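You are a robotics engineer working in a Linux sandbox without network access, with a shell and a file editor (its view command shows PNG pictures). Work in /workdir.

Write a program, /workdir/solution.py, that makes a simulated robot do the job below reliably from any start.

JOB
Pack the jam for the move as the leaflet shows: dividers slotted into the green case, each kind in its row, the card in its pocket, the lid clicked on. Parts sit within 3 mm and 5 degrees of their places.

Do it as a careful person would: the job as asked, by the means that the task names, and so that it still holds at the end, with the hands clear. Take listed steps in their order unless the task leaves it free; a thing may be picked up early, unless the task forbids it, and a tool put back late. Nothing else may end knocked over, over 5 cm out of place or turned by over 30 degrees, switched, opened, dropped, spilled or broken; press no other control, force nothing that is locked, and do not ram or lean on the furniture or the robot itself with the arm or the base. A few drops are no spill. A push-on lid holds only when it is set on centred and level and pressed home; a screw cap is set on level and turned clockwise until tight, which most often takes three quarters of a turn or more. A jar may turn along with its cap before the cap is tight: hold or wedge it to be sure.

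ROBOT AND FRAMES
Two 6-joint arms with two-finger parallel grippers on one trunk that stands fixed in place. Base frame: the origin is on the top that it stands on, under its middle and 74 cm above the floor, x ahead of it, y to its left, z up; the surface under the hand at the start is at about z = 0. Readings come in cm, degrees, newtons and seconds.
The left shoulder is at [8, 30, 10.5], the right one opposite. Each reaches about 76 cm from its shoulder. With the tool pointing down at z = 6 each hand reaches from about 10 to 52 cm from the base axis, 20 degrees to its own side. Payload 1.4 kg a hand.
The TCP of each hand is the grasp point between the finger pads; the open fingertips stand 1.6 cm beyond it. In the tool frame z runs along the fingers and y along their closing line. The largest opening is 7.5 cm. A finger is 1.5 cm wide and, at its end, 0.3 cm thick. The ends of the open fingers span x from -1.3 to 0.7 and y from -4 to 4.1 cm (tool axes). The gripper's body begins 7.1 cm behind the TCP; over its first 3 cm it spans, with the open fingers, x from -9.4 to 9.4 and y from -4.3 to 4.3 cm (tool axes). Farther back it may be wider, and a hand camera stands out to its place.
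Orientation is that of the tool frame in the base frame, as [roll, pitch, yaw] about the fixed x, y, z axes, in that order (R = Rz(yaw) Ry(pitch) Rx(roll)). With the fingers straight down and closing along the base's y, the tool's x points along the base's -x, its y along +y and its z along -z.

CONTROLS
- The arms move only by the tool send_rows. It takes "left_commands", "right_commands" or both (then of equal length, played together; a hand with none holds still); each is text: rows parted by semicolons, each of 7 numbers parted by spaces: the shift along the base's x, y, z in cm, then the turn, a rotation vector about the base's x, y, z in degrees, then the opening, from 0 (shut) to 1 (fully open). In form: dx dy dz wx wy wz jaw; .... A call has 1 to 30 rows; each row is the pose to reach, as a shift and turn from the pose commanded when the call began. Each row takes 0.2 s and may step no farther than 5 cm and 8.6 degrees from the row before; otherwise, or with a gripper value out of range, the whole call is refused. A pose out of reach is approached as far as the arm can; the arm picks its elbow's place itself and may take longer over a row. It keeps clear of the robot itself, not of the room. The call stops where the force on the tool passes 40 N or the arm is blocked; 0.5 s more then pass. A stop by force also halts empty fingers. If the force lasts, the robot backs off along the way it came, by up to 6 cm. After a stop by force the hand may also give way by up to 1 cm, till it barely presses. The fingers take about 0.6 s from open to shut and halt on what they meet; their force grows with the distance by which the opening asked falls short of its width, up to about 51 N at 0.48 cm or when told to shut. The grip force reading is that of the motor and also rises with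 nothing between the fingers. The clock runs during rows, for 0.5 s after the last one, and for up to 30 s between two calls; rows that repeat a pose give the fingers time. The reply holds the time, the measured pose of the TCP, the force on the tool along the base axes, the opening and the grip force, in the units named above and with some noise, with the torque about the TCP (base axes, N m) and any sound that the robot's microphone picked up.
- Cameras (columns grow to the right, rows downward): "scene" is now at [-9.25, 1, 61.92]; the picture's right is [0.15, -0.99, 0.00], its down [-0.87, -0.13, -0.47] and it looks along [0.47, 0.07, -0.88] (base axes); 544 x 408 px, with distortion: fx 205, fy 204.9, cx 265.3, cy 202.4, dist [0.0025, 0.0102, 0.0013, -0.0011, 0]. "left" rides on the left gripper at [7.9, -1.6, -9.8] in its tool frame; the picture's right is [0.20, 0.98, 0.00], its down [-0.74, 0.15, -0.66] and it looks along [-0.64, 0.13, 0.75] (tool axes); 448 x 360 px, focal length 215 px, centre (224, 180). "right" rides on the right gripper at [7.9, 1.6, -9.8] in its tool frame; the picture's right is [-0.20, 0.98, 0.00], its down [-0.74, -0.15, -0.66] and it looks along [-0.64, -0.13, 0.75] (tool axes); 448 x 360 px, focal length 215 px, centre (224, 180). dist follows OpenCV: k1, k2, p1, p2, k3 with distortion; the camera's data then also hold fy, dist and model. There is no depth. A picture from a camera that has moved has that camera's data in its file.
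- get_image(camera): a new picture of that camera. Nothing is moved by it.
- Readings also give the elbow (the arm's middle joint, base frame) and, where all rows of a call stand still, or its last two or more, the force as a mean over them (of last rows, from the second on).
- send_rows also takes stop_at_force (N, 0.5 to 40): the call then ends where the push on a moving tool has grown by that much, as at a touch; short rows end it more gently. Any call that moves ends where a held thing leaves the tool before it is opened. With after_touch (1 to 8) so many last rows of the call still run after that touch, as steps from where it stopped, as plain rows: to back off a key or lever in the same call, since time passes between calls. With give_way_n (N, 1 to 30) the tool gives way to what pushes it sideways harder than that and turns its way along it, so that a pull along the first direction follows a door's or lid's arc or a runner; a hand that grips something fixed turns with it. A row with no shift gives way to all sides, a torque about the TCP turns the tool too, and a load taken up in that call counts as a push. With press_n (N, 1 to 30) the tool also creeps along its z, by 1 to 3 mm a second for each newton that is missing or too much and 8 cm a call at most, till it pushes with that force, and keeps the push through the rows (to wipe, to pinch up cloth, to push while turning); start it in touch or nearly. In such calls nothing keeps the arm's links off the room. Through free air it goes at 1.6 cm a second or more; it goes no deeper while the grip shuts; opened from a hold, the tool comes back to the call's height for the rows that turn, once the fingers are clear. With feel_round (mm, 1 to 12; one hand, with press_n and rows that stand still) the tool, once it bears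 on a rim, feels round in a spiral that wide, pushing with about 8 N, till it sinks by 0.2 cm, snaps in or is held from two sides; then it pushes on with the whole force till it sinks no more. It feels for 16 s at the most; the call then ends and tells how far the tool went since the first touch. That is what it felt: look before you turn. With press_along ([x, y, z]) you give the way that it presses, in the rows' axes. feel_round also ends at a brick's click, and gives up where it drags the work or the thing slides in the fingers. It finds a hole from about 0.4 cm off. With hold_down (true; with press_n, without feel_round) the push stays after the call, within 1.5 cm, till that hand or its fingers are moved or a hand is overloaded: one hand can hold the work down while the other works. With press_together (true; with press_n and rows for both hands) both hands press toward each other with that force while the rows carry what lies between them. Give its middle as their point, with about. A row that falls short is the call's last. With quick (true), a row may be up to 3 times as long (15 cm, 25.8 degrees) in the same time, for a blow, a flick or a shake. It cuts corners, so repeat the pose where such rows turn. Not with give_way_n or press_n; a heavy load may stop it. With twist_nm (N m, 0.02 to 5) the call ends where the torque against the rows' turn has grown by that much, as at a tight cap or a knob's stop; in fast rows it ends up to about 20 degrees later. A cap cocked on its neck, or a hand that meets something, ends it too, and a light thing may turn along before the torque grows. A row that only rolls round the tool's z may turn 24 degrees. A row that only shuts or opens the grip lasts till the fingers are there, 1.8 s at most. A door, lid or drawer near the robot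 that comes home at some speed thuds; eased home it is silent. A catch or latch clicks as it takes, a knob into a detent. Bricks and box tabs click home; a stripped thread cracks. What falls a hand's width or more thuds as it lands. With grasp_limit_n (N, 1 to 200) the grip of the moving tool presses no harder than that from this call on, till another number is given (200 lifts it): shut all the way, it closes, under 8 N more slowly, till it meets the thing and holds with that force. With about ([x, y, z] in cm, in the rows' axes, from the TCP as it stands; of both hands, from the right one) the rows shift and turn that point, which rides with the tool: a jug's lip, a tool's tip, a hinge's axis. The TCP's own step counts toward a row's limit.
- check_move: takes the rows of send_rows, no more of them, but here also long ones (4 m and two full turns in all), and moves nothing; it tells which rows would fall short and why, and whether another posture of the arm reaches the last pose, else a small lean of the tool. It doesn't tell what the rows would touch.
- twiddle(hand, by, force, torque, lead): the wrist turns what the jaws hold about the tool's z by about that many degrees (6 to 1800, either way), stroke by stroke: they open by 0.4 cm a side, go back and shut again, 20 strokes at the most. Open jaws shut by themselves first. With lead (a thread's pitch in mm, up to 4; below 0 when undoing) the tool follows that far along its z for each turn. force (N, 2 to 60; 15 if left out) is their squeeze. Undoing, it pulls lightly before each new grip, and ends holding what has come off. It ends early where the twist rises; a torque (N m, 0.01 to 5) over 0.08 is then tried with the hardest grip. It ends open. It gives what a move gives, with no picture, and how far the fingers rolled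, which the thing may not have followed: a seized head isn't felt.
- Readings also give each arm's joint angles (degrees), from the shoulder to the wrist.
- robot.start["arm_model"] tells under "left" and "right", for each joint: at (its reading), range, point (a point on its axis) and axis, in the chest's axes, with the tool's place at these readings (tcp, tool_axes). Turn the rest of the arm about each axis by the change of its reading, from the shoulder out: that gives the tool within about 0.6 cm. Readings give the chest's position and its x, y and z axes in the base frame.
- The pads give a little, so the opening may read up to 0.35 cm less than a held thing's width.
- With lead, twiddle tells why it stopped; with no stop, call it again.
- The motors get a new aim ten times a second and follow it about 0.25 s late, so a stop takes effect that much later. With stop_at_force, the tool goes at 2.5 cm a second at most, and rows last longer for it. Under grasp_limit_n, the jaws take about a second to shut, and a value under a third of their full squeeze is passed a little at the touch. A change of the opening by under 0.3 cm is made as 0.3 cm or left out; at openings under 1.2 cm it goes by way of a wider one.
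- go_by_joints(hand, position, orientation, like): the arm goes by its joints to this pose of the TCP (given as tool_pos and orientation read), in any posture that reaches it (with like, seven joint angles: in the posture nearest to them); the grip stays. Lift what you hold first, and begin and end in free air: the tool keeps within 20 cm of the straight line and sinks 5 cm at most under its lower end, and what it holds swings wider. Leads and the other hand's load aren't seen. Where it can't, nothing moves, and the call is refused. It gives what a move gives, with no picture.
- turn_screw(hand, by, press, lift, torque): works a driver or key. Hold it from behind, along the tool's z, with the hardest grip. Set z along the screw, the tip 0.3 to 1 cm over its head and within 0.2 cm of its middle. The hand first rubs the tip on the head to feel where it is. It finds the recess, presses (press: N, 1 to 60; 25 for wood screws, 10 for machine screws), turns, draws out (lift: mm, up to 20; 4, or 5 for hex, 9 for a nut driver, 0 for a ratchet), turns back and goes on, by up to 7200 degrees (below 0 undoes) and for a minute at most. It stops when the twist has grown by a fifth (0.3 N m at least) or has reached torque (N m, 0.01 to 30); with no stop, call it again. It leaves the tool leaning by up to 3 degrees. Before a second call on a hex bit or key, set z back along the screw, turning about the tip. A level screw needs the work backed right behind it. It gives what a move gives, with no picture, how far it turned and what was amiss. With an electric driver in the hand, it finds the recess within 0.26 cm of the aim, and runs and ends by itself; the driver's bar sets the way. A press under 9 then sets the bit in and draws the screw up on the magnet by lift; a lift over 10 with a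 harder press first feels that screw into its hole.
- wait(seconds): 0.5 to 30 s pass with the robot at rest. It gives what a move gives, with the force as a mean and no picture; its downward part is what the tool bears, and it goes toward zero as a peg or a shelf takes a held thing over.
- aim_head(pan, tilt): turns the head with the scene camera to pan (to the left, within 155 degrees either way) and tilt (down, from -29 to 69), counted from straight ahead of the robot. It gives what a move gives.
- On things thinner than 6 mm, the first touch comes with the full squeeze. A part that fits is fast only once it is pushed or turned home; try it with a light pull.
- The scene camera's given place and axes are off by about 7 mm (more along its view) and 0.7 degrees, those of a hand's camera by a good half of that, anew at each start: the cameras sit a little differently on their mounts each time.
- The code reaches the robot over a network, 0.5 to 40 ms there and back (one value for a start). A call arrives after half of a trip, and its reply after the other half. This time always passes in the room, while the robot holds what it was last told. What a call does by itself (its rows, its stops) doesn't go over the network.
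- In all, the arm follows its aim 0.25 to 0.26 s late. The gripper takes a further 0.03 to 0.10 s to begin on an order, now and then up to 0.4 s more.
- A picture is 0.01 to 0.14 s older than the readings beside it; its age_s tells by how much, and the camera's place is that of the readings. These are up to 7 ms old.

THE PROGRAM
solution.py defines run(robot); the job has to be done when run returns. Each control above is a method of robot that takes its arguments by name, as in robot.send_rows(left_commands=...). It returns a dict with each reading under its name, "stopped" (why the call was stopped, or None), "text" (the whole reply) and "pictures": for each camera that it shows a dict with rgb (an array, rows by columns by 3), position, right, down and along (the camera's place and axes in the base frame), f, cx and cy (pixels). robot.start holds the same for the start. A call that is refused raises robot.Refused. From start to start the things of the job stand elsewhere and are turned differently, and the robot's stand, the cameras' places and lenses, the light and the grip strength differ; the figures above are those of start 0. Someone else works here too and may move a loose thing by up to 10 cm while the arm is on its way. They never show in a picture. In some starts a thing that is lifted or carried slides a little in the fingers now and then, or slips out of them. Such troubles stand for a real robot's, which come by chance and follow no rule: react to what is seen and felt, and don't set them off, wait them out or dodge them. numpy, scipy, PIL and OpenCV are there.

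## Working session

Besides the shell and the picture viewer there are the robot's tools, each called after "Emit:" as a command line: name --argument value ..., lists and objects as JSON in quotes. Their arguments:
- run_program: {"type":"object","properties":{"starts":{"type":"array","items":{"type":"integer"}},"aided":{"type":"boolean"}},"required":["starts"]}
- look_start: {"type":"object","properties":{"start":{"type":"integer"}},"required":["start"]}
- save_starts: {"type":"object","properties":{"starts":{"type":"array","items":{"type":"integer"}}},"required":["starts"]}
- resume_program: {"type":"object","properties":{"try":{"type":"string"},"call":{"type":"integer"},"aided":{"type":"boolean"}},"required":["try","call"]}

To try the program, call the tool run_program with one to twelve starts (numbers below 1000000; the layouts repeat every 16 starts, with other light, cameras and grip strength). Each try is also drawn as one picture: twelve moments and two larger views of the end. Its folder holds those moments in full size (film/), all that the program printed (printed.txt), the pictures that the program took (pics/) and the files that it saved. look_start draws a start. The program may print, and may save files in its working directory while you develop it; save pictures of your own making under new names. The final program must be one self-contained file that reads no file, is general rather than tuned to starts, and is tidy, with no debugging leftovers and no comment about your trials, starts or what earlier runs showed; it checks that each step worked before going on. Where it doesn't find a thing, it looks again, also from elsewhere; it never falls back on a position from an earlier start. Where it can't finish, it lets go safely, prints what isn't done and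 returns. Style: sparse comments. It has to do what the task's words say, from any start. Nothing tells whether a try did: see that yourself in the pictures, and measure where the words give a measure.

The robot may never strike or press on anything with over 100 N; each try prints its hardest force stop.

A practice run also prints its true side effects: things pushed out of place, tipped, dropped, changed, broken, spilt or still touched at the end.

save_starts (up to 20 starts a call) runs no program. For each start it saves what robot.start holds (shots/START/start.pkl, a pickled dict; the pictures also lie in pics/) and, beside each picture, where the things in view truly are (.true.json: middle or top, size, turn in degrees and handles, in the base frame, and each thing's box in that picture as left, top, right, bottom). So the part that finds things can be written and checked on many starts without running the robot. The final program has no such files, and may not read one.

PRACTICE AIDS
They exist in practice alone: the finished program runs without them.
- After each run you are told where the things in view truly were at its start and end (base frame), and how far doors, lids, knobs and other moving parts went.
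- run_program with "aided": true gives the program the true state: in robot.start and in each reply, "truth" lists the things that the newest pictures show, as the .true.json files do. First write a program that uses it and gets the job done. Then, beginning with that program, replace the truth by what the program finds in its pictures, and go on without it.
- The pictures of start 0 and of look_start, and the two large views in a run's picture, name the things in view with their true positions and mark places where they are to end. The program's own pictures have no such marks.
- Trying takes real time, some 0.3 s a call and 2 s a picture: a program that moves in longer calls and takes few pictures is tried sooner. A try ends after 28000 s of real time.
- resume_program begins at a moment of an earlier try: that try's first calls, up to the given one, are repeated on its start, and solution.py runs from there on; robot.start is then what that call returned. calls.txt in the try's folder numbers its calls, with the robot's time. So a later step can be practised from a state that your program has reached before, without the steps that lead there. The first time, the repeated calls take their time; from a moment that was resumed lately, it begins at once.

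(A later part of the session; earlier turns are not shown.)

```bash
cd /workdir && cat src/arm.py src/world.py
```

```text
# ---------------------------------------------------------------- arms

PAD, TIP = np.array([-0.05, 0, 0.85]), np.array([0.45, 0, 1.55])


class Trouble(Exception):
    pass


class Lost(Trouble):
    def __init__(self, thing, how='is not where it was'):
        super().__init__('the %s %s' % (thing.name, how))
        self.thing = thing


def fingers(points, width):
    """Points of the +y finger, given from its pad, on both fingers."""
    points = np.add(points, [0, width / 2, 0])
    return np.vstack([points, points * [1, -1, 1]])


class Arm:
    """Moves one arm. Joint angles q are as read; poses are the best guess of the true ones."""
    STIFFNESS = np.array([80, 80, 80, 10, 10, 10])
    FRICTION = np.array([0.25, 0.25, 0.3, 0.3, 0.35, 0.45])
    PLAY = np.array([0.14, 0, 0, 0, 0.06, 0.03])
    RIPPLE = np.array([0.07, 0.08, 0.1, 0.15, 0.12, 0.15])
    MOUNT = pose(Rotation.from_matrix([[-0.2028, -0.7385, -0.643], [0.9792, -0.153, -0.1332],
                                       [0, -0.6567, 0.7541]]).as_matrix(), [7.86, 1.62, -9.72])
    FINGER = np.array([(0.57, 0.28, 1.52), (0.6, 0.75, -1.23), (0.62, 2.53, -5.5), (0.62, 2.53, -7),
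                       (0.32, 0.01, 1.55), (-0.98, -0.03, 0.97), (-5.67, 0.28, -4.22)])
    FINGER_SKIN = np.array([(0.45, 0.28, 1.5), (0.45, 0, 1.5), (-1, 0.35, 0.95), (0.6, 0.5, 0.2), (0.6, 0.75, -1.2),
                            (0.6, 1.3, -2.6), (0.6, 1.9, -4), (0.6, 2.5, -5.5), (-2, 0.5, -0.2), (-3.2, 0.8, -1.5),
                            (-4.4, 1.3, -2.9), (-5.7, 1.8, -4.2), (-2.5, 2, -4.5)])
    BODY = np.array([(x, y, -8.2, 2.2) for x in (-1.5, -7) for y in (-4, 0, 4)]
                    + [(-4.4, 0, -11.5, 4.5), (-4.4, 0, -16, 4), (3, 0, -11.5, 1.5)])

    def __init__(self, world, name):
        self.world, self.name, self.belief = world, name, world.belief
        self.chain = Chain(world.robot.start['arm_model'][name])
        self.slot = self.belief.add(np.r_[np.zeros(12), 0.3, 0.15, 0.9, np.zeros(6)],
                                    np.r_[[4] * 6, [0.5] * 9, self.RIPPLE])
        self.mount = self.MOUNT
        if name == 'left':
            self.mount = np.diag([1, -1, 1, 1]) @ self.MOUNT @ np.diag([-1, 1, 1, 1])
        self.read(world.robot.start)
        self.aim, self.command, self.q_seen = self.chain.fk(self.q), self.q, self.q
        self.jaw, self.squeeze, self.held, self.held_width = 1.0, 200, None, 0.0
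        self.slack, self.bias, self.lift = np.zeros(6), np.zeros(6), 0.0

    def read(self, reply):
        R = Rotation.from_euler('xyz', reply[self.name + '_orientation'], degrees=True).as_matrix()
        self.q = self.chain.ik(pose(R, reply[self.name + '_tool_pos']))
        self.width, self.force = reply[self.name + '_width'], np.array(reply[self.name + '_force'])

    # The true joint angles differ from the readings by offsets, slopes, sag and a local ripple.

    def error(self, q, x=None):
        x = self.belief.x[self.slot] if x is None else x
        T, joints = self.chain.links(q)
        reach = norm((joints - self.chain.base)[..., :2])
        mass = 0.82 * reach[..., 3] + 0.18 * norm((T[..., :3, 3] - self.chain.base)[..., :2])
        lever = np.stack([mass + 0.6 * reach[..., 1], mass - reach[..., 1], mass - reach[..., 2]], -1)
        sag = (x[..., 12:15] * lever / [40, 25, 8]) @ np.eye(6)[1:4]
        return x[..., :6] + x[..., 6:12] * (q - [0, 10, 90, 70, 0, 0]) / 60 + sag + x[..., 15:]

    def true_q(self, x=None):
        return self.q + self.error(self.q, x) - self.PLAY * self.slack

    @property
    def T(self):
        return self.chain.fk(self.true_q())

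    def forward(self, q):
        return self.chain.links(q + self.error(q))

    def solve(self, T):
        q = self.chain.ik(T)
        return q - self.error(q - self.belief.x[self.slot[:6]])

    def solve_leaning(self, T, pivot, margin=1.5, most=45):
        """Joint angles for poses T, leant outward about `pivot` (tool frame) as far as reach needs."""
        point = T[..., :3, :3] @ pivot + T[..., :3, 3]
        away = point - self.chain.base
        bearing = spin(2, np.degrees(np.arctan2(away[..., 1], away[..., 0])))[..., None, :, :]
        leans = most * np.linspace(0, 1, 16) ** 2
        R = bearing @ spin(1, -leans) @ np.swapaxes(bearing, -1, -2) @ T[..., None, :3, :3]
        q = self.solve(pose(R, point[..., None, :] - R @ pivot))
        ok = self.chain.margin(q) > margin
        first = ok.argmax(-1)
        return (np.take_along_axis(q, first[..., None, None], -2)[..., 0, :],
                np.where(ok.any(-1), leans[first], np.inf))

    def hand(self, width):
        """Centres and radii of spheres that stand for the hand, in the tool frame."""
        tips = fingers(self.FINGER_SKIN, width)
        hand = np.vstack([np.c_[tips, np.zeros(len(tips))], self.BODY, np.r_[self.mount[:3, 3] + [0.4, 0, -0.8], 1.9]])
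        return hand[:, :3], hand[:, 3]

    def spheres(self, q, width):
        """Centres and radii for the hand, then the same for the upper arm and the forearm."""
        (T, joints), (hand, radii) = self.forward(q), self.hand(width)
        steps = np.linspace(0, 1, 5)[:, None]
        links = np.concatenate([joints[..., i:i + 1, :] * (1 - steps) + joints[..., i + 1:i + 2, :] * steps
                                for i in (0, 1)], -2)
        return apply(T, hand), radii, links, 4.5

    def clearance(self, q, width=None, ignore=(), load=None, floor=0.0):
        """Least distance of the arm and its load (points in the tool frame) from everything else."""
        hand, radii, links, thickness = self.spheres(q, self.width if width is None else width)
        if load is not None:
            hand = np.concatenate([hand, apply(self.forward(q)[0], load)], -2)
            radii = np.r_[radii, np.zeros(len(load))]
        own = norm(hand[..., None, :] - links[..., None, :4, :]).min(-1) - thickness - 1
        room = np.minimum(np.minimum(self.world.room(hand, ignore, self), own), hand[..., 2] - floor) - radii
        far = self.world.room(links[..., 3:, :], self.world.things, self) - thickness
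        return np.minimum(room.min(-1), far.min(-1))

    def strain(self, q):
        """How awkward postures are; infinite at the joints' limits."""
        margin = self.chain.margin(q)
        return np.where(margin > 2, 4 / np.maximum(margin, 2) + (q[..., 4] / 30) ** 2 + (q[..., 5] / 127) ** 2, np.inf)

    def load(self):
        return apply(self.held.local, self.held.skin) if self.held else None

    # Motion

    def give(self, q):
        """How far the soft joints yield to each newton that the pads bear, in degrees."""
        height = (self.chain.fk(q[..., None, :] + np.eye(7, 6) * 1e-3) @ np.r_[PAD, 1])[..., 2]
        return np.degrees(np.degrees(height[..., :6] - height[..., 6:]) * 10 / self.STIFFNESS)

    def send(self, path, lift=None):
        """Commands rows of joint angles and upward forces; returns why the robot stopped, if it did."""
        lift = np.full(len(path), self.lift) if lift is None else lift
        aims = np.clip(path + self.give(path) * lift[:, None], self.chain.lo + 0.3, self.chain.hi - 0.3)
        for chunk in np.array_split(np.arange(len(path)), -(-len(path) // 20)):
            part, poses, before = path[chunk], moved(self.chain.fk(aims[chunk]), self.bias), self.q
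            rows = np.c_[gap(self.aim, poses), np.full(len(part), self.jaw)]
            text = '; '.join(' '.join('%.3f' % value for value in row) for row in rows)
            reply = self.world.robot.send_rows(**{self.name + '_commands': text})
            self.world.note(reply)
            for step in np.diff(np.vstack([before, part[:-3], self.q]), axis=0):
                self.slack = np.clip(self.slack + step / np.maximum(self.PLAY, 0.05), -1, 1)
            stop = reply['stopped'] or next((key for key in reply if 'out of reach' in key), None)
            if stop:
                self.aim, self.command, self.bias = self.chain.fk(self.q), self.q, np.zeros(6)
            else:
                self.aim, self.command = poses[-1], part[-1]
            if self.held and ('left the tool' in (stop or '') or self.width < max(self.held_width - 0.6, 0.07)):
                raise Lost(self.drop(), 'slipped out of the fingers')
            if stop:
                return stop
        return None

    def drop(self):
        thing, self.held, self.lift = self.held, None, 0.0
        thing.lose()
        return thing

    def follow(self, waypoints, speed):
        """Eases through joint waypoints, leading each joint by its friction."""
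        knots = np.vstack([self.command, waypoints])
        fine = np.linspace(0, len(knots) - 1, 30 * len(knots))
        dense = np.stack([np.interp(fine, np.arange(len(knots)), column) for column in knots.T], 1)
        poses = self.chain.fk(dense)
        steps = gap(poses[:-1], poses[1:])
        length = np.r_[0, np.cumsum(np.maximum(norm(steps[:, :3]), norm(steps[:, 3:]) / 1.8) / speed + 1e-9)]
        rows = np.arange(int(length[-1]) + 3)
        pace = np.cumsum(np.minimum(np.minimum(rows + 1, len(rows) - rows), 2.5))
        path = np.stack([np.interp(pace / pace[-1] * length[-1], length, column) for column in dense.T], 1)
        trend = path - np.vstack([self.q, self.q, self.q, path])[:len(path)]
        return self.send(path + (self.FRICTION + self.PLAY) * np.tanh(trend / 0.1))

    def line(self, T, pivot=np.zeros(3), speed=2.0):
        """Takes `pivot` (tool frame) straight to its place at pose T, leaning only where it must."""
        start = self.T @ pose(p=pivot)
        step = gap(start, T @ pose(p=pivot))
        parts = np.linspace(0, 1, int(norm(step[:3]) + norm(step[3:]) / 5) + 2)[1:]
        poses = np.array([moved(start, step * part) for part in parts]) @ pose(p=-pivot)
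        path, lean = self.solve_leaning(poses, pivot)
        if np.isinf(lean).any():
            raise Trouble('the %s arm is at the end of its reach' % self.name)
        return self.follow(path, speed)

    def settle(self, T, pivot=np.zeros(3), within=0.08, tries=4):
        """Shakes the joints free of their friction until the readings put the tool at T."""
        goal = self.solve_leaning(T, pivot)[0]
        want = self.chain.fk(goal)
        if norm(gap(self.chain.fk(self.q), want) / [1, 1, 1, 3, 3, 3]) > 0.6:
            self.line(T, pivot)
        shake = np.outer(np.linspace(0.6, 0, 6) * [1, -1, 1, -1, 1, -1], [1, 1, -1, 1, 1, 1])
        for attempt in range(tries + 1):
            now = self.chain.fk(self.q - self.PLAY * self.slack)
            off = norm(gap(now @ pose(p=pivot), want @ pose(p=pivot)) * [1, 1, 0.6, 0.1, 0.1, 0.13])
            if off < within or attempt == tries:
                return off
            self.bias = self.bias + np.clip(0.7 * gap(now, want), -0.3, 0.3) * (attempt > 0)
            self.send(goal + shake)

    def travel(self, goal):
        """Goes to joint angles by the shortest of some lifted routes that keeps clear."""
        def lifted(q, height, pull):
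            T = self.forward(q)[0]
            inward = (self.chain.base - T[:3, 3]) * [1, 1, 0]
            T = pose(p=UP * height + inward * (pull - 28 * pull / norm(inward))) @ T
            via, lean = self.solve_leaning(T, np.zeros(3), 3)
            return via if np.isfinite(lean) else q

        best, load, ignore = (-np.inf, None), self.load(), [self.held]
        ends = self.clearance(np.array([self.q, goal]), None, ignore, load, JAR_TOP)
        for height, pull in [(0, 0), (2, 0), (4, 0), (3, 0.5), (7, 0), (7, 0.5), (7, 1), (12, 0), (12, 1), (17, 1)]:
            knots = np.array([self.q, lifted(self.q, height, pull), lifted(goal, height, pull), goal])
            path = np.vstack([np.linspace(a, b, n) for a, b, n in zip(knots, knots[1:], (6, 40, 6))])
            tips = self.forward(path)[0][:, :3, 3]
            wanted = np.minimum(2.0, np.minimum(ends[0] - 0.2 + 0.2 * norm(tips - tips[0]),
                                                ends[1] - 0.2 + 0.2 * norm(tips - tips[-1])))
            spare = (self.clearance(path, None, ignore, load, JAR_TOP) - wanted).min()
            if spare > best[0]:
                best = spare, knots
            if spare >= 0:
                break
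        if best[0] < -1.2:
            raise Trouble('the %s arm has no free way' % self.name)
        self.bias = np.zeros(6)
        stop = self.follow(best[1][1:], 3.0 if self.held else 4.0)
        if stop:
            raise Trouble('the %s arm was stopped: %s' % (self.name, stop))

    def open_to(self, width, squeeze=200):
        limit = {'grasp_limit_n': squeeze} if squeeze != self.squeeze else {}
        self.jaw, self.squeeze = min(width / 7.5, 1.0), squeeze
        rows = '; '.join(['0 0 0 0 0 0 %.3f' % self.jaw] * 2)
        self.world.note(self.world.robot.send_rows(**{self.name + '_commands': rows}, **limit))

    def parking(self, bearing=100):
        goal = self.solve(flat(*self.chain.base[:2], bearing * self.chain.side) @ pose(DOWN, (24, 0, 14)))
        return np.clip(goal, self.chain.lo + 3, self.chain.hi - 3)

    def park(self, bearing=100):
        if np.abs(self.parking(bearing) - self.q).max() > 8:
            self.travel(self.parking(bearing))

    # The hand camera

    def calibrate_camera(self):
        """Finds how the camera sits on its mount from the fingers' edges at three openings."""
        start, prior, x = self.mount, np.diag([0.35, 0.35, 0.5, 0.35, 0.35, 0.35]) ** 2, np.zeros(6)
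        near = -self.chain.side
        for width in (7.5, 4.2, 1.6):
            self.open_to(width)
            pic = self.world.picture(self.name)
            edges = [(a, b, n, side) for a, b, n in ((0, 1, 12), (1, 2, 24)) for side in (1, -1)]
            edges += [(6, 5, 24, -near), (5, 4, 3, -near)] * (width > 3.5) + [(6, 5, 24, near)] * (width > 7)
            points, ways = [], []
            for a, b, n, side in edges:
                a, b = (self.FINGER[[a, b]] + [0, self.width / 2, 0]) * [1, side, 1]
                points.append(a + np.linspace(0.12, 0.88, n)[:, None] * (b - a))
                ways.append(np.tile((b - a) / norm(b - a) * side, (n, 1)))
            points, ways = np.vstack(points), np.vstack(ways)

            def place(y):
                return inv(start @ twist(x + y))

            fit = Fit(pic, lambda y, _: [(dark, points, picture_normals(pic, place(y), points, ways)[1])],
                      place, prior, (25, 20, 14, 10, 5, 3, 2) if not x.any() else (6, 3, 2))
            if fit.share > 0.5:
                x, prior = x + fit.x, fit.cov + np.eye(6) * 1e-5
        self.mount = start @ twist(x)
        return x.any()

    def look(self):
        """A picture from the hand, with the gripper masked."""
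        pic = self.world.picture(self.name)
        self.belief.fade(self.slot[15:], 0.9 * np.exp(-norm(self.q - self.q_seen) / 30), self.RIPPLE)
        self.q_seen, pic.T, pic.arm = self.q, self.T @ self.mount, self
        pic.hidden[283:] = 1
        F = self.FINGER
        for part in ([F[0], F[1], F[4], F[5], F[0] * [1, 0, 1], F[1] * [1, 0, 1], F[5] + [0, 0.35, 0], (-3, 0, -1.3)],
                     [F[1], F[2], F[3], F[6], F[1] * [1, 0, 1], F[3] * [1, 0, 1], (-3, 0, -1.3), (-5.7, 1.5, -5)]):
            for finger in np.split(fingers(part, self.width), 2):
                pic.hide(apply(inv(self.mount), finger), 2)
        return pic


# ---------------------------------------------------------------- finding things

class World:
    # What a thing is sought by: a colour, its height, the size of its patch, the turn it repeats at, a pass mark.
    MARKS = {'case': (green, 3, 9, 90, 0.3), 'rack': (blue, 4, 6, 360, 0.3), 'lid': (green, 4.5, 3, 180, 0.45),
             **{name: (key, 4, 3, 360, 0.45) for name, key in KINDS.items()}}

    def __init__(self, robot):
        self.robot, self.belief, self.heard = robot, Belief(), ''
        self.arms = [Arm(self, name) for name in ('left', 'right')]
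        self.case, self.rack, self.lid = (Thing(self.belief, name) for name in ('case', 'rack', 'lid'))
        self.plates = [Thing(self.belief, name) for name in ['white divider'] * 2 + ['blue divider'] * 2 + ['card']]
        for i, plate in enumerate(self.plates):
            plate.ride(self.rack, shift(0, 6 - 3 * i, RACK_FLOOR))
        self.jars = [Thing(self.belief, name) for name in KINDS for _ in range(3)]
        self.things = [self.case, self.rack, self.lid] + self.plates + self.jars
        self.leaflet, self.head, self.pocket = (46.0, 0.0, 70.0), np.eye(4), np.zeros(4)

    def note(self, reply):
        self.heard += str(reply.get('heard') or '')
        for arm in self.arms:
            arm.read(reply)

    def picture(self, camera):
        return Picture(self.robot.get_image(camera=camera)['pictures'][camera])

    @property
    def veiled(self):
        """Whether the case is seen through the lid."""
        return self.lid.carrier in (self.case, *self.arms)

    def present(self):
        return [t for t in self.things if t.known and (t.carrier not in self.things or t.carrier.known)]

    def room(self, points, ignore=(), arm=None):
        """Distance of points from the table, the fixtures, the things and the other arm."""
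        x, y, half = self.leaflet
        blocks = [(np.eye(4), (0, 0, 10, 5.5)), (shift(-1), (0, 0, 70, 4)),
                  (shift(x, y) @ pose(spin(1, 25)) @ shift(15), (15, half, 36, 0))]
        blocks += [(pose(p=a.chain.base), block) for a in self.arms for block in ((0, 0, 10, 5), (3.6, 10, 6.5, 0))]
        blocks += [(t.T, block) for t in self.present() if t not in ignore for block in t.bulk]
        if self.case.known:
            walls = self.case.T @ flat(0, 0, np.arange(0, 360, 90)) @ shift(y=9.1)
            blocks += [(T, (9.5, 0.45, RIM, 0)) for T in walls] + [(self.case.T, (9, 9, FLOOR, 0))]
        room = points[..., 2]
        for T, block in blocks:
            room = np.minimum(room, distance(points, T, block))
        for other in self.arms:
            if arm and other is not arm:
                hand, radii, links, thickness = other.spheres(other.q, other.width)
                centres = np.vstack([hand[radii > 1.5], links])
                sizes = np.r_[radii[radii > 1.5], [thickness] * len(links)]
                room = np.minimum(room, (norm(points[..., None, :] - centres) - sizes - 1).min(-1))
        return room

    def outlines(self, pic, thing, T, close=False):
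        """Edges of a thing at pose T in the camera, less those that other things cover or blur."""
        own = [t for t in self.things if t is thing or t.carrier is thing]
        others = [t for t in self.present() if t not in own and norm(t.xy - thing.xy) < 30]
        near = [(t, shape, T @ inv(thing.T) @ t.T if t in own else inv(pic.T) @ t.T)
                for t in own + others for shape in t.shapes]
        groups, shown = [], own[1:] if thing is self.rack else [thing]
        if self.veiled or not pic.arm:
            shown += [t for t in own[1:] if t in self.jars]
        elif thing is self.case:
            shown += [t for t in own[1:] if t in self.plates[:4]]
        for _, shape, Ts in [n for n in near if n[0] in shown]:
            for key, points, n in shape.outline(pic, Ts, close):
                P = apply(Ts, points)
                uv, free = pic.project(P), np.ones(len(P), bool)
                rays = pic.rays(np.vstack([uv - 2.5 * n, uv + 2.5 * n]))
                for _, other, To in near:
                    if other is not shape or To is not Ts:
                        depth = other.depth(To, rays).reshape(2, -1).min(0)
                        free &= other.clear | (depth > (1e9 if other.key is key else P[:, 2] - 0.05))
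                groups.append((key, apply(inv(T), P[free]), n[free]))
        return groups

    def measure(self, pic, thing, reaches=(8, 4, 2, 2), start=None):
        """Fits a thing on the table in a hand's picture; returns the fit and a way to accept it."""
        arm, belief = pic.arm, self.belief
        x = belief.x[arm.slot]
        camera = arm.T @ arm.mount
        G = np.zeros((9, len(belief.x)))
        G[:6, arm.slot] = gap(camera, arm.chain.fk(arm.true_q(x + np.eye(len(x)) * 1e-3)) @ arm.mount).T * 1e3
        G[6:, thing.slot] = np.eye(3)
        prior = G @ belief.P @ G.T + np.diag([0.03] * 3 + [0.2, 0.2, 0.08] + [0.01] * 3) ** 2
        at = belief.x[thing.slot]

        def place(y):
            return inv(moved(camera, y[:6])) @ flat(*(at + y[6:]))

        def accept():
            belief.update(G, prior, fit)
            pic.T = arm.T @ arm.mount

        first = None if start is None else np.r_[np.zeros(6), start[:2, 3] - at[:2], wrap(heading(start) - at[2])]
        fit = Fit(pic, lambda y, close: self.outlines(pic, thing, place(y), close), place, prior, reaches, first)
        return fit, accept

    def refit(self, pic, thing, pivot, sigma, reaches=(8, 4, 2, 2), guess=np.zeros(6)):
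        """Fits a thing on its carrier, free to shift and to turn about `pivot` in its own axes."""
        start = inv(pic.T) @ thing.T

        def change(y):
            return pose(p=pivot) @ twist(guess + y) @ pose(p=-pivot)

        fit = Fit(pic, lambda y, close: self.outlines(pic, thing, start @ change(y), close),
                  lambda y: start @ change(y), np.diag(np.square(sigma)), reaches)
        return fit, inv(thing.carrier.T if thing.carrier else np.eye(4)) @ thing.T @ change(fit.x)

    def search(self, pic, thing, around, span, step, turns, least=12):
        """The spot near `around` where the thing's colour best stops at its outline, and a score."""
        offsets = np.arange(-span, span + 1e-6, step)
        grid = np.stack(np.meshgrid(offsets, offsets, [0]), -1).reshape(-1, 1, 3)
        if thing in self.jars:
            return self.match(pic, thing, around, grid)
        margin = int(np.ceil(0.6 * step * pic.f[0] / norm(around[:3, 3] + 4 * UP - pic.T[:3, 3])))
        disc = cv2.getStructuringElement(cv2.MORPH_ELLIPSE, (2 * margin + 1,) * 2)
        best, images = (-1.0, around), {}
        for turn in turns:
            T = around @ flat(0, 0, turn)
            total, count = np.zeros(len(grid)), np.zeros(len(grid))
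            for key, points, n in self.outlines(pic, thing, inv(pic.T) @ T):
                if key in (bright, hue, jam) or not len(points):
                    continue
                if key not in images:
                    image = cv2.GaussianBlur(key(pic.rgb).astype(np.float32), (0, 0), 0.3 * margin)
                    images[key] = cv2.dilate(image, disc), image
                P = apply(T, points)
                edge = pic.pixels(P + grid)
                outside = pic.pixels(pic.on_plane(pic.pixels(P) + (margin + 1.5) * n, P[:, 2]) + grid)
                seen = pic.shows(edge) & pic.shows(outside)
                total += ((pic.sample(edge, images[key][0]) - pic.sample(outside, images[key][1])) * seen).sum(1)
                count += seen.sum(1)
            score = total / np.maximum(count, max(0.8 * count[len(grid) // 2], least))
            if score.max() > best[0]:
                best = score.max(), pose(p=grid[score.argmax(), 0]) @ T
        return best

    def match(self, pic, jar, around, grid):
        """As search, by areas: the cap has its colour, and the body stands out from the table."""
        window = np.stack(np.meshgrid(*[np.linspace(-5.2, 5.2, 27)] * 2, [0]), -1).reshape(-1, 3)
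        middle = apply(around, jar.middle)
        window = window @ Rotation.align_vectors([middle - pic.T[:3, 3]], [UP])[0].as_matrix().T
        uv = pic.pixels(middle + 2 * window)
        if pic.shows(uv).sum() < 30:
            return 0.0, around
        table = np.median(hue(pic.sample(uv[pic.shows(uv), None])), 0)
        image = np.dstack([jar.shapes[0].key(pic.rgb), ramp(norm(hue(pic.rgb) - table), 0.2, 0.45)]).astype(np.float32)
        depths = jar.shapes[0].depths(inv(pic.T) @ around, pic.rays(pic.pixels(middle + window)))
        cap, whole = depths[:, 1] < depths[:, 0], np.isfinite(depths.min(1))
        about = cv2.dilate(whole.reshape(27, 27).astype(np.uint8), np.ones((5, 5))).ravel() > whole
        parts = np.stack([cap, whole & ~cap, about], 1) * 1.0
        uv = pic.pixels(middle + window + grid)
        seen = pic.shows(uv)
        count = np.maximum(seen @ parts, 0.6 * parts.sum(0) + 1)
        colour, odd = (np.moveaxis(pic.sample(uv, image), -1, 0) * seen) @ parts / count
        score = np.minimum(colour[:, 0], 0.5 * (colour @ [1, -0.3, -1] + odd @ [0, 1, -0.7]))
        return score.max(), pose(p=grid[score.argmax(), 0]) @ around
```

```bash
cd /workdir && cat src/survey.py src/things.py
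```

```text
    # The scene camera

    def scene_pictures(self):
        pictures = []
        for pan in (50, -50, 0):
            self.note(self.robot.aim_head(pan=pan, tilt=58))
            pictures.append(self.picture('scene'))
            pictures[-1].T = pictures[-1].T @ self.head
            self.mask_arms(pictures[-1])
        return pictures

    def mask_arms(self, pic):
        cube = np.array([(x, y, z) for x in (-1, 1) for y in (-1, 1) for z in (-1, 1)]) * 0.75
        pieces = [([UP * 2], 5), ([UP * 2, (-10, 0, 35)], 2.5)]
        for arm in self.arms:
            hand, radii, links, thickness = arm.spheres(arm.q, arm.width)
            pieces += [([arm.chain.base + UP * 3, links[0]], thickness), (links[:5], thickness),
                       (links[5:], thickness), ([links[-1], hand[radii.argmax()]], thickness), (hand, 2)]
        for centres, radius in pieces:
            points = apply(inv(pic.T), (np.array(centres)[:, None] + cube * radius).reshape(-1, 3))
            if points[:, 2].min() > 3:
                pic.hide(points, 1)

    def table_grid(self, step):
        x, y = np.meshgrid(np.arange(-6, 70, step), np.arange(-78, 78, step), indexing='ij')
        return np.stack([x, y, 0 * x], -1)

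    def plan_view(self, pictures, key, grid):
        """A colour at the grid's points: the mean of the pictures that show them, else nan."""
        total = count = 0
        for pic in pictures:
            uv = pic.pixels(grid)
            seen = pic.shows(uv)
            total, count = total + key(pic.sample(uv)) * seen, count + seen
        return np.where(count > 0, total / np.maximum(count, 1), np.nan)

    def find_leaflet(self, pictures):
        """Its foot is a straight step from the table's wood to pale card."""
        grid = self.table_grid(0.5)
        wood = np.nan_to_num(self.plan_view(pictures, lambda c: ramp(chroma(c)[1], -0.13, -0.22), grid), nan=0.5)
        across = cv2.blur(wood, (80, 1))
        step = cv2.blur(np.roll(across, 3, 0) - np.roll(across, -3, 0), (1, 3))
        i, j = np.unravel_index(np.where(np.abs(grid[..., 0] - 48) < 13, step, -1).argmax(), step.shape)
        sides = np.convolve(wood[i + 4:i + 16].mean(0), np.r_[[1] * 10, [-1] * 89, [1] * 10], 'same')
        j = np.where(np.abs(np.arange(len(sides)) - j) < 40, sides, -np.inf).argmax()
        self.leaflet = grid[i, j, 0] - 0.5, grid[i, j, 1], 23.0

    def behind_leaflet(self, pic, points):
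        x, y, half = self.leaflet
        foot = pic.on_plane(pic.pixels(points), 0.0)
        return (points[..., 0] > x - 2) & (np.abs(points[..., 1] - y) < half - 3 + 0.15 * (foot[..., 0] - x))

    def seeds(self, pictures, key, height, size):
        grid = self.table_grid(0.5) + UP * height
        amount = np.nan_to_num(self.plan_view(pictures, key, grid)) * ~self.behind_leaflet(pictures[-1], grid)
        amount = cv2.GaussianBlur(amount, (0, 0), size)
        for _ in range(3):
            point = grid.reshape(-1, 3)[amount.argmax()]
            amount *= norm(grid - point) > 8
            yield point[:2]

    def without_known(self, pictures):
        """The pictures with everything masked that has been accounted for."""
        pictures = [copy.deepcopy(pic) for pic in pictures]
        for pic in pictures:
            for thing in self.present():
                points = apply(inv(pic.T) @ thing.T, np.vstack([skin(block) for block in thing.bulk]))
                if points[:, 2].min() > 10 and thing is not self.rack:
                    pic.hide(points, 1)
        return pictures

    def best_view(self, pictures, thing):
        views = [p.pixels(apply(thing.T, thing.skin)) for p in pictures]
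        return pictures[np.argmax([p.shows(uv, 10).sum() - norm(uv - p.centre).mean() / 300
                                   for p, uv in zip(pictures, views)])]

    def hidden(self, pictures, thing):
        pic = self.best_view(pictures, thing)
        return pic.shows(pic.pixels(apply(thing.T, thing.skin))).mean() < 0.9

    def gone(self, pictures, thing):
        pic = self.best_view(pictures, thing)
        score = self.search(pic, thing, thing.T, 1.5, 0.3, (-3, 0, 3))[0]
        return score < self.MARKS[thing.name][-1] and not self.hidden(pictures, thing)

    def seek(self, pictures, thing):
        """Finds an upright thing where its colour shows, or near where it was last."""
        key, height, size, period, enough = self.MARKS[thing.name]
        last, turns, best = thing.T, np.arange(0, period, 7.5), (enough, None)
        pictures = self.without_known(pictures)
        seeds = list(self.seeds(pictures, key, height, size))
        if thing.seen:
            seeds += [last[:2, 3] + (x, y) for x in (-8, 0, 8) for y in (-8, 0, 8)]
            turns = heading(last) + np.arange(-45, 46, 7.5)
        for seed in seeds:
            thing.stand(flat(*seed), (1, 1, 4))
            pic = self.best_view(pictures, thing)
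            spot = self.search(pic, thing, thing.T, 4.2, 0.6, turns, 30)[1]
            score, spot = self.search(pic, thing, spot, 0.9, 0.3, np.arange(-6, 7, 2), 30)
            if score > best[0]:
                best = score, spot @ flat(*self.scene_fit(pic, thing, spot).x)
        thing.stand(last if best[1] is None else best[1], (0.7, 0.7, 3))
        thing.known = best[1] is not None
        thing.seen |= thing.known

    def scene_fit(self, pic, thing, spot):
        def place(y):
            return inv(pic.T) @ spot @ flat(*y)

        return Fit(pic, lambda y, _: self.outlines(pic, thing, place(y)), place, np.diag([0.3, 0.3, 16]), (3, 2))

    def pocket_evidence(self, pic):
        """For each side of the case, how much green shows where a pocket would stand out."""
        pocket = np.array([(x, y, z) for x in range(-3, 4) for y, z in ((-10.6, 2.8), (-10.5, 1.5), (-10.2, 2.9))])
        T, evidence = inv(pic.T) @ self.case.T, np.zeros(4)
        for side in range(4):
            uv = pic.project(apply(T @ flat(0, 0, 90 * side), pocket))
            bare = np.isinf(self.case.shapes[0].depth(T @ flat(0, 0, 90 * side + 180), pic.rays(uv)))
            evidence[side] = ((green(pic.sample(uv[:, None])[:, 0]) - 0.55) * (bare & pic.shows(uv))).sum()
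        return evidence

    def turn_to_pocket(self, evidence):
        self.pocket = self.pocket + evidence
        self.belief.x[self.case.slot[2]] += 90 * self.pocket.argmax()
        self.pocket = np.roll(self.pocket, -self.pocket.argmax())

    def calibrate_head(self, pictures):
        """How the scene camera sits on the head, from the case as the hands have measured it."""
        x, prior = np.zeros(6), np.diag([0.7, 0.7, 1.2, 0.7, 0.7, 0.7]) ** 2
        for pic in pictures:
            def place(y):
                return inv(pic.T @ twist(x + y)) @ self.case.T

            fit = Fit(pic, lambda y, _: self.outlines(pic, self.case, place(y)), place, prior, (10, 6, 3, 2))
            if fit.share > 0.5:
                x, prior = x + fit.x, fit.cov + np.diag([0.1] * 3 + [0.15] * 3) ** 2
        return twist(x)

    def cap_scores(self, pic, key, grid):
        """How much each point looks like the middle of a cap that ends on its far side."""
        image = key(pic.rgb).astype(np.float32)
        away = (grid - pic.T[:3, 3]) * [1, 1, 0]
        away /= norm(away)[..., None] + 1e-6
        side = np.cross(UP, away)

        def ring(radius, angles):
            uv = [pic.pixels(grid + radius * (np.cos(a) * away + np.sin(a) * side)) for a in np.radians(angles)]
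            seen = np.array([pic.shows(u) for u in uv])
            total = (np.array([pic.sample(u, image) for u in uv]) * seen).sum(0)
            return total / np.maximum(seen.sum(0), 1), seen.mean(0)

        inside, seen = ring(1.65, range(0, 360, 30))
        outside, seen_outside = ring(2.85, range(-100, 101, 25))
        return (0.8 * inside + 0.2 * ring(0, [0])[0] - outside) * (seen > 0.7) * (seen_outside > 0.6)

    def find_jars(self, pictures):
        grid = self.table_grid(0.4) + UP * JAR_TOP
        allowed = ~self.behind_leaflet(pictures[-1], grid)
        for thing in [self.case] + self.plates:
            if thing in self.present():
                allowed &= distance(grid - UP * 4.5, thing.T, thing.bulk[0]) > 1.5
        for name, key in KINDS.items():
            score = np.max([self.cap_scores(pic, key, grid) for pic in pictures], 0) * allowed
            for jar in sorted((j for j in self.jars if j.name == name and not j.carrier), key=lambda j: not j.seen):
                if not jar.seen and score.max() > 0.75:
                    jar.stand(flat(*grid.reshape(-1, 3)[score.argmax(), :2]), (0.8, 0.8, 1))
                    jar.seen = True
                away = norm(grid[..., :2] - jar.xy)
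                if jar.known and not self.hidden(pictures, jar) and (score * (away < 2)).max() < 0.5:
                    jar.lose()
                score *= (away > 4.4) | (not jar.known)

    def find_case(self, pictures):
        self.seek(pictures, self.case)
        if self.case.known:
            self.turn_to_pocket(sum(self.pocket_evidence(pic) for pic in pictures))

    def survey(self, pictures):
        """Checks the things that are known and seeks those that must be upright."""
        stocked = any(plate.carrier is self.rack for plate in self.plates)
        for thing in [self.case] + [self.rack] * stocked + [self.lid] * (not self.lid.carrier):
            if thing.known and self.gone(pictures, thing):
                thing.lose()
            if not (thing.known or thing is self.lid and thing.seen):
                self.seek(pictures, thing)
        self.find_jars(pictures[-3:])
        self.find_jars(pictures)
        for thing in self.jars:
            if not thing.seen:
                self.seek(pictures, thing)


# ---------------------------------------------------------------- the things of the job

FLOOR, RIM, CELL, POCKET = 0.4, 5.2, 5.9, -10.27
JAR_TOP, LID_TOP, HANDLE_TOP, LID_SEAT = 6.8, 3.24, 5.6, 4.35
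RACK_FLOOR, RACK_TOP = 0.8, 2.2


def frame(inner, outer, z0, z1):
    return [(-outer, outer, inner, outer, z0, z1), (-outer, outer, -outer, -inner, z0, z1),
            (inner, outer, -outer, outer, z0, z1), (-outer, -inner, -outer, outer, z0, z1)]


def plate(length, height, key):
    return Boxes([(-length / 2, length / 2, -0.15, 0.15, 0, height)], key, 0.35, close=hue,
                 crease=lambda p: (p[:, 2] == height) & (np.abs(p[:, 1]) > 0.1))


KINDS = {'cherry jar': red, 'peach jar': yellow, 'fig jar': purple}
SHAPES = {'case': [Boxes(frame(8.7, 8.95, 0, RIM) + frame(8.95, 9.6, 4.05, 4.33) + frame(8.95, 9.19, 4.33, 4.85)
                         + [(-8.95, 8.95, -8.95, 8.95, 0, FLOOR), (-3.6, 3.6, -10.72, -8.95, 0, 2.9)], green,
                         usable=lambda p: p[:, 2] > 0.5,
                         crease=lambda p: (np.abs(p[:, :2]).max(1) < 8.71) & (p[:, 2] > 5))],
          'rack': [Boxes([(-5, 5, -7.5, 7.5, 0, RACK_TOP)], None)],
          'white divider': [plate(17.2, 4.4, pale)], 'blue divider': [plate(17.2, 4.4, blue)],
          'card': [plate(6.4, 6.8, red)],
          'lid': [Boxes([(-3.52, 3.52, -0.8, 0.8, LID_TOP, HANDLE_TOP)], green, 0.3, close=hue, rounding=0.42),
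                  Boxes([(-9.57, 9.57, -9.57, 9.57, 0, LID_TOP)], pale, usable=lambda p: p[:, 2] == LID_TOP,
                        clear=True)],
          **{name: [Round([(2.45, 0, 5.6), (2.25, 5.6, JAR_TOP)], key)] for name, key in KINDS.items()}}

# The room a thing takes: blocks of half length, half width, height and rounding of the plan.
BULK = {'case': [(9.6, 9.6, 4.85, 0), (8.95, 8.95, RIM, 0), (3.6, 10.7, 3, 0)],
        'rack': [(5, 7.5, RACK_TOP, 0)],
        'white divider': [(8.6, 0.15, 4.4, 0)], 'blue divider': [(8.6, 0.15, 4.4, 0)],
        'card': [(3.2, 0.15, 6.8, 0)],
        'lid': [(9.6, 9.6, LID_TOP, 0), (3.5, 0.8, HANDLE_TOP, 0)],
        **dict.fromkeys(KINDS, [(0, 0, 5.7, 2.45), (0, 0, JAR_TOP, 2.25)])}
WEIGHTS = {'lid': 1.8, 'card': 0.1, 'white divider': 0.2, 'blue divider': 0.2, **dict.fromkeys(KINDS, 1.25)}


def skin(block):
    """Points round the foot and the top of a block."""
    a, b, height, radius = block
    if radius:
        plan = spin(2, np.arange(0, 360, 30))[:, :, 0] * radius
    else:
        xs, ys = (np.linspace(-h, h, int(h / 1.2) + 2) for h in (a, b))
        plan = np.array([(x, y, 0) for x in xs for y in ys if x in xs[[0, -1]] or y in ys[[0, -1]]])
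    return np.vstack([plan, plan + UP * height])


def distance(points, T, block):
    a, b, height, radius = block
    p = (points - T[:3, 3]) @ T[:3, :3]
    x, y, z = np.abs(p[..., 0]) - a, np.abs(p[..., 1]) - b, np.abs(p[..., 2] - height / 2) - height / 2
    plan = np.hypot(np.maximum(x, 0), np.maximum(y, 0)) + np.minimum(np.maximum(x, y), 0) - radius
    return np.hypot(np.maximum(plan, 0), np.maximum(z, 0)) + np.minimum(np.maximum(plan, z), 0)


class Belief:
    """One Gaussian over the arms' errors and the places of the things on the table."""

    def __init__(self):
        self.x, self.P = np.zeros(0), np.zeros((0, 0))

    def add(self, mean, sigma):
        slot = len(self.x) + np.arange(len(mean))
        self.x, self.P = np.r_[self.x, mean], np.pad(self.P, (0, len(mean)))
        self.loosen(slot, sigma)
        return slot

    def loosen(self, slot, sigma):
        self.P[slot, slot] += np.square(sigma)

    def fade(self, slot, keep, sigma):
        self.x[slot] *= keep
        self.P[slot] *= keep
        self.P[:, slot] *= keep
        self.loosen(slot, np.multiply(sigma, np.sqrt(1 - keep ** 2)))

    def update(self, G, prior, fit):
        gain = self.P @ G.T @ np.linalg.inv(prior)
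        self.x = self.x + gain @ fit.x
        self.P = self.P - gain @ (prior - fit.cov) @ gain.T
        self.P = (self.P + self.P.T) / 2


class Table:
    name, T = 'table', np.eye(4)


class Thing:
    """Stands on the table, or rides at `local` on a carrier: the rack, the case, a hand, or the Table if askew."""

    def __init__(self, belief, name):
        self.belief, self.name, self.shapes, self.bulk = belief, name, SHAPES[name], BULK[name]
        self.skin, self.middle = skin(self.bulk[0]), UP * self.bulk[-1][2] / 2
        self.slot = belief.add(np.zeros(3), np.ones(3))
        self.carrier, self.local = None, None
        self.known = self.seen = self.ready = False

    @property
    def T(self):
        return self.carrier.T @ self.local if self.carrier else flat(*self.belief.x[self.slot])

    @property
    def xy(self):
        return apply(self.T, self.middle)[:2]

    @property
    def bottom(self):
        return apply(self.T, self.skin)[:, 2].min()

    def stand(self, spot, sigma):
        self.belief.fade(self.slot, 0.0, sigma)
        self.belief.x[self.slot] = spot[0, 3], spot[1, 3], heading(spot)
        self.carrier, self.known = None, True

    def ride(self, carrier, local):
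        self.carrier, self.local, self.known = carrier, local, True

    def lose(self):
        self.stand(flat(*self.xy, heading(self.T)), (3, 3, 20))
        self.known, self.seen = False, True
```

```bash
cd /workdir && sleep 420; cat v/t36_a.txt v/t36_b.txt | cut -c1-130
```

```text
    21_1 90 white  m0.92 table d6 [ 0.  -0.  -0.2] tilt 99/95 [ 0.59  0.59 -0.03] 41590 17s
    21_3 91 white  m0.92 table d1 [ 0.2 -0.1  0. ] tilt 90/90 [ 1.    1.   -0.19] 31287 17s
    21_5 91 white  m0.86 table d3 [-0.1 -0.1  0. ] tilt 90/90 [ 1.    1.   -0.26] 28532 15s
    22_1 90 white  m0.91 table d5 [ 0.2 -0.1 -0.1] tilt 85/99 [0.65 0.65 0.02] 32824 16s
    22_1 259 white  m0.86 table d9 [-0.1 -0.3 -0.4] tilt 91/96 [0.39 0.39 0.03] 20601 16s
    22_1 365 blue d m0.66 case d0 [ 0.1 -0.1  0. ] tilt 0/0 [-0.32 -0.32  0.88] 10445 18s
    22_1 428 blue d m0.72 table d7 [ 0.2 -0.  -0.2] tilt 0/1 [-0.   -0.   -0.29] 12838 19s
    22_1 490 card m0.79 table d2 [-0.2 -0.1 -0.1] tilt 90/85 [0.   0.   0.05] 20837 9s
    22_1 523 card m0.76 table d4 [-0.  -0.6 -0.4] tilt 90/85 [0.   0.   0.06] 18777 9s
    22_3 91 white  m0.91 table d1 [0.2 0.2 0. ] tilt 90/90 [ 0.99  0.99 -0.2 ] 30907 16s
    22_3 109 white  m0.92 table d0 [0.1 0.1 0. ] tilt 90/90 [ 0.99  0.99 -0.2 ] 31225 19s
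    22_3 127 white  m0.91 table d0 [0.1 0.2 0. ] tilt 90/90 [ 1.   1.  -0.2] 30928 17s
    22_3 145 white  m0.91 table d0 [0.2 0.1 0. ] tilt 90/90 [ 1.   1.  -0.2] 30853 17s
    22_5 91 white  m0.70 table d2 [-0.2 -0.1 -0.1] tilt 0/1 [-0.04 -0.04 -0.68] 10746 17s
    22_5 154 white  m0.90 table d3 [-0.2 -0.1 -0.3] tilt 95/98 [0.63 0.63 0.13] 40609 16s
    22_5 251 blue d m0.60 case d0 [ 0.1 -0.1  0. ] tilt 0/0 [-0.61 -0.61  0.9 ] 9033 17s
    22_5 315 blue d m0.48 table d6 [-0.3  0.1  0.1] tilt 90/95 [ 0.25  0.25 -0.06] 20170 18s
    22_5 416 card m0.78 table d9 [-0.1 -0.2  0. ] tilt 90/90 [ 1.    1.   -0.15] 8441 9s
    22_5 432 card m0.79 table d0 [-0.2 -0.7  0. ] tilt 90/90 [ 1.    1.   -0.23] 15141 10s
    22_5 448 card m0.79 table d0 [-0.2 -0.4  0. ] tilt 90/90 [ 0.99  0.99 -0.23] 15157 9s
    22_5 464 card m0.78 table d0 [-0.1 -0.6  0. ] tilt 90/90 [ 0.99  0.99 -0.24] 14983 9s
    23_11 96 white  m0.82 case d0 [ 0.  -0.1  0. ] tilt 0/0 [-0.4  -0.4   0.97] 12696 16s
    23_11 160 white  m0.90 table d8 [ 0.  -0.2 -0.2] tilt 91/83 [0.39 0.39 0.11] 31309 18s
    23_11 262 blue d m0.82 table d12 [0.1 0.1 0. ] tilt 90/90 [ 0.99  0.99 -0.39] 15441 17s
    23_11 274 blue d m0.84 table d12 [-0.2  0.1  0. ] tilt 90/90 [ 1.    1.   -0.16] 29476 17s
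    23_11 365 blue d m0.75 case d0 [0.1 0.  0. ] tilt 0/0 [-0.21 -0.21  0.93] 11470 14s
BAD 23_11 526 card m0.67 table d11 [-0.5  0.4  1.2] tilt 94/90 [ 0.91  0.91 -0.46] 6461 10s
    23_11 538 card m0.71 table d11 [ 0.3 -0.   0. ] tilt 94/92 [ 0.89  0.89 -0.13] 15797 15s
    21_0 95 white  m0.91 table d9 [ 0.2 -0.   0. ] tilt 90/90 [ 0.98  0.98 -0.29] 26225 17s
    21_11 95 white  m0.85 table d2 [-0.  -0.  -0.2] tilt 19/20 [-0.24 -0.24  0.16] 16447 16s
    21_4 89 white  m0.47 table d3 [-0.5  0.  -0.2] tilt 0/3 [-0.03 -0.03 -0.22] 7670 18s
    22_0 93 white  m0.92 table d8 [ 0. -0.  0.] tilt 90/90 [ 0.97  0.97 -0.28] 26475 18s
    22_0 112 white  m0.89 table d0 [ 0.  -0.3  0. ] tilt 90/90 [ 0.99  0.99 -0.11] 30750 16s
    22_0 131 white  m0.91 table d0 [-0.  -0.2  0. ] tilt 90/90 [ 1.    1.   -0.11] 30739 17s
    22_0 150 white  m0.90 table d0 [ 0.  -0.2  0. ] tilt 90/90 [ 0.99  0.99 -0.11] 30499 16s
    22_11 95 white  m0.84 table d1 [ 0.1  0.1 -0.1] tilt 18/18 [-0.32 -0.32  0.18] 16142 14s
    22_11 206 white  m0.90 table d7 [ 0.  -0.2 -0.2] tilt 91/85 [0.47 0.47 0.06] 31614 15s
    22_4 89 white  m0.38 table d3 [-0.2  0.  -0.2] tilt 0/3 [-0.04 -0.04 -0.47] 6120 16s
BAD 22_4 151 white  m0.20 table d1 [-0.7 -0.1 -1. ] tilt 0/4 [-0.04 -0.04 -0.39] 2836 17s
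BAD 22_4 163 white  m0.64 table d1 [-0.3  0.5 -1. ] tilt 0/10 [0.06 0.06 0.55] 7279 17s
    22_4 235 blue d m0.66 case d0 [ 0.4 -0.2  0. ] tilt 0/0 [-0.65 -0.65  0.93] 9223 17s
    22_4 297 blue d m0.81 table d2 [ 0.2 -0.1  0.1] tilt 90/91 [0.42 0.42 0.13] 35269 17s
    22_4 410 card m0.44 table d1 [-0.3  0.1 -0.8] tilt 1/90 [0.  0.  0.3] 3559 10s
    23_0 93 white  m0.92 table d8 [0.  0.1 0. ] tilt 90/90 [ 0.98  0.98 -0.28] 27186 19s
    23_0 184 white  m0.79 table d5 [-0.1 -0.1 -0.3] tilt 94/85 [ 0.67  0.67 -0.06] 30550 18s
    23_0 269 blue d m0.86 table d5 [-0.3  0.   0. ] tilt 90/90 [ 0.99  0.99 -0.3 ] 23924 14s
    23_0 304 blue d m0.83 table d3 [-0.1  0.1  0. ] tilt 90/90 [ 1.    1.   -0.33] 27648 14s
    23_0 339 blue d m0.84 table d7 [-0.2 -0.1  0. ] tilt 90/90 [ 0.99  0.99 -0.28] 24171 15s
BAD 23_0 427 blue d m0.54 table d1 [ 0.3  0.2 -1. ] tilt 0/1 [-0.1  -0.1   0.56] 7535 18s
    23_0 580 card m0.79 table d8 [-0.1 -0.2  0. ] tilt 90/90 [ 1.    1.   -0.13] 12755 10s
    23_2 89 white  m0.33 table d7 [-0.  0. -1.] tilt 0/6 [ 0.25  0.25 -0.14] 4816 17s
BAD 23_2 123 white  m0.44 table d99 [99. 99. 99.] tilt -1/6 [-0. -0. -1.] 6286 16s
    23_2 157 white  m0.86 table d6 [-0.   0.1  0. ] tilt 90/90 [ 0.94  0.94 -0.31] 20531 15s
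    23_2 189 white  m0.89 table d0 [-0.   0.1  0. ] tilt 90/90 [ 0.99  0.99 -0.26] 31263 24s
```

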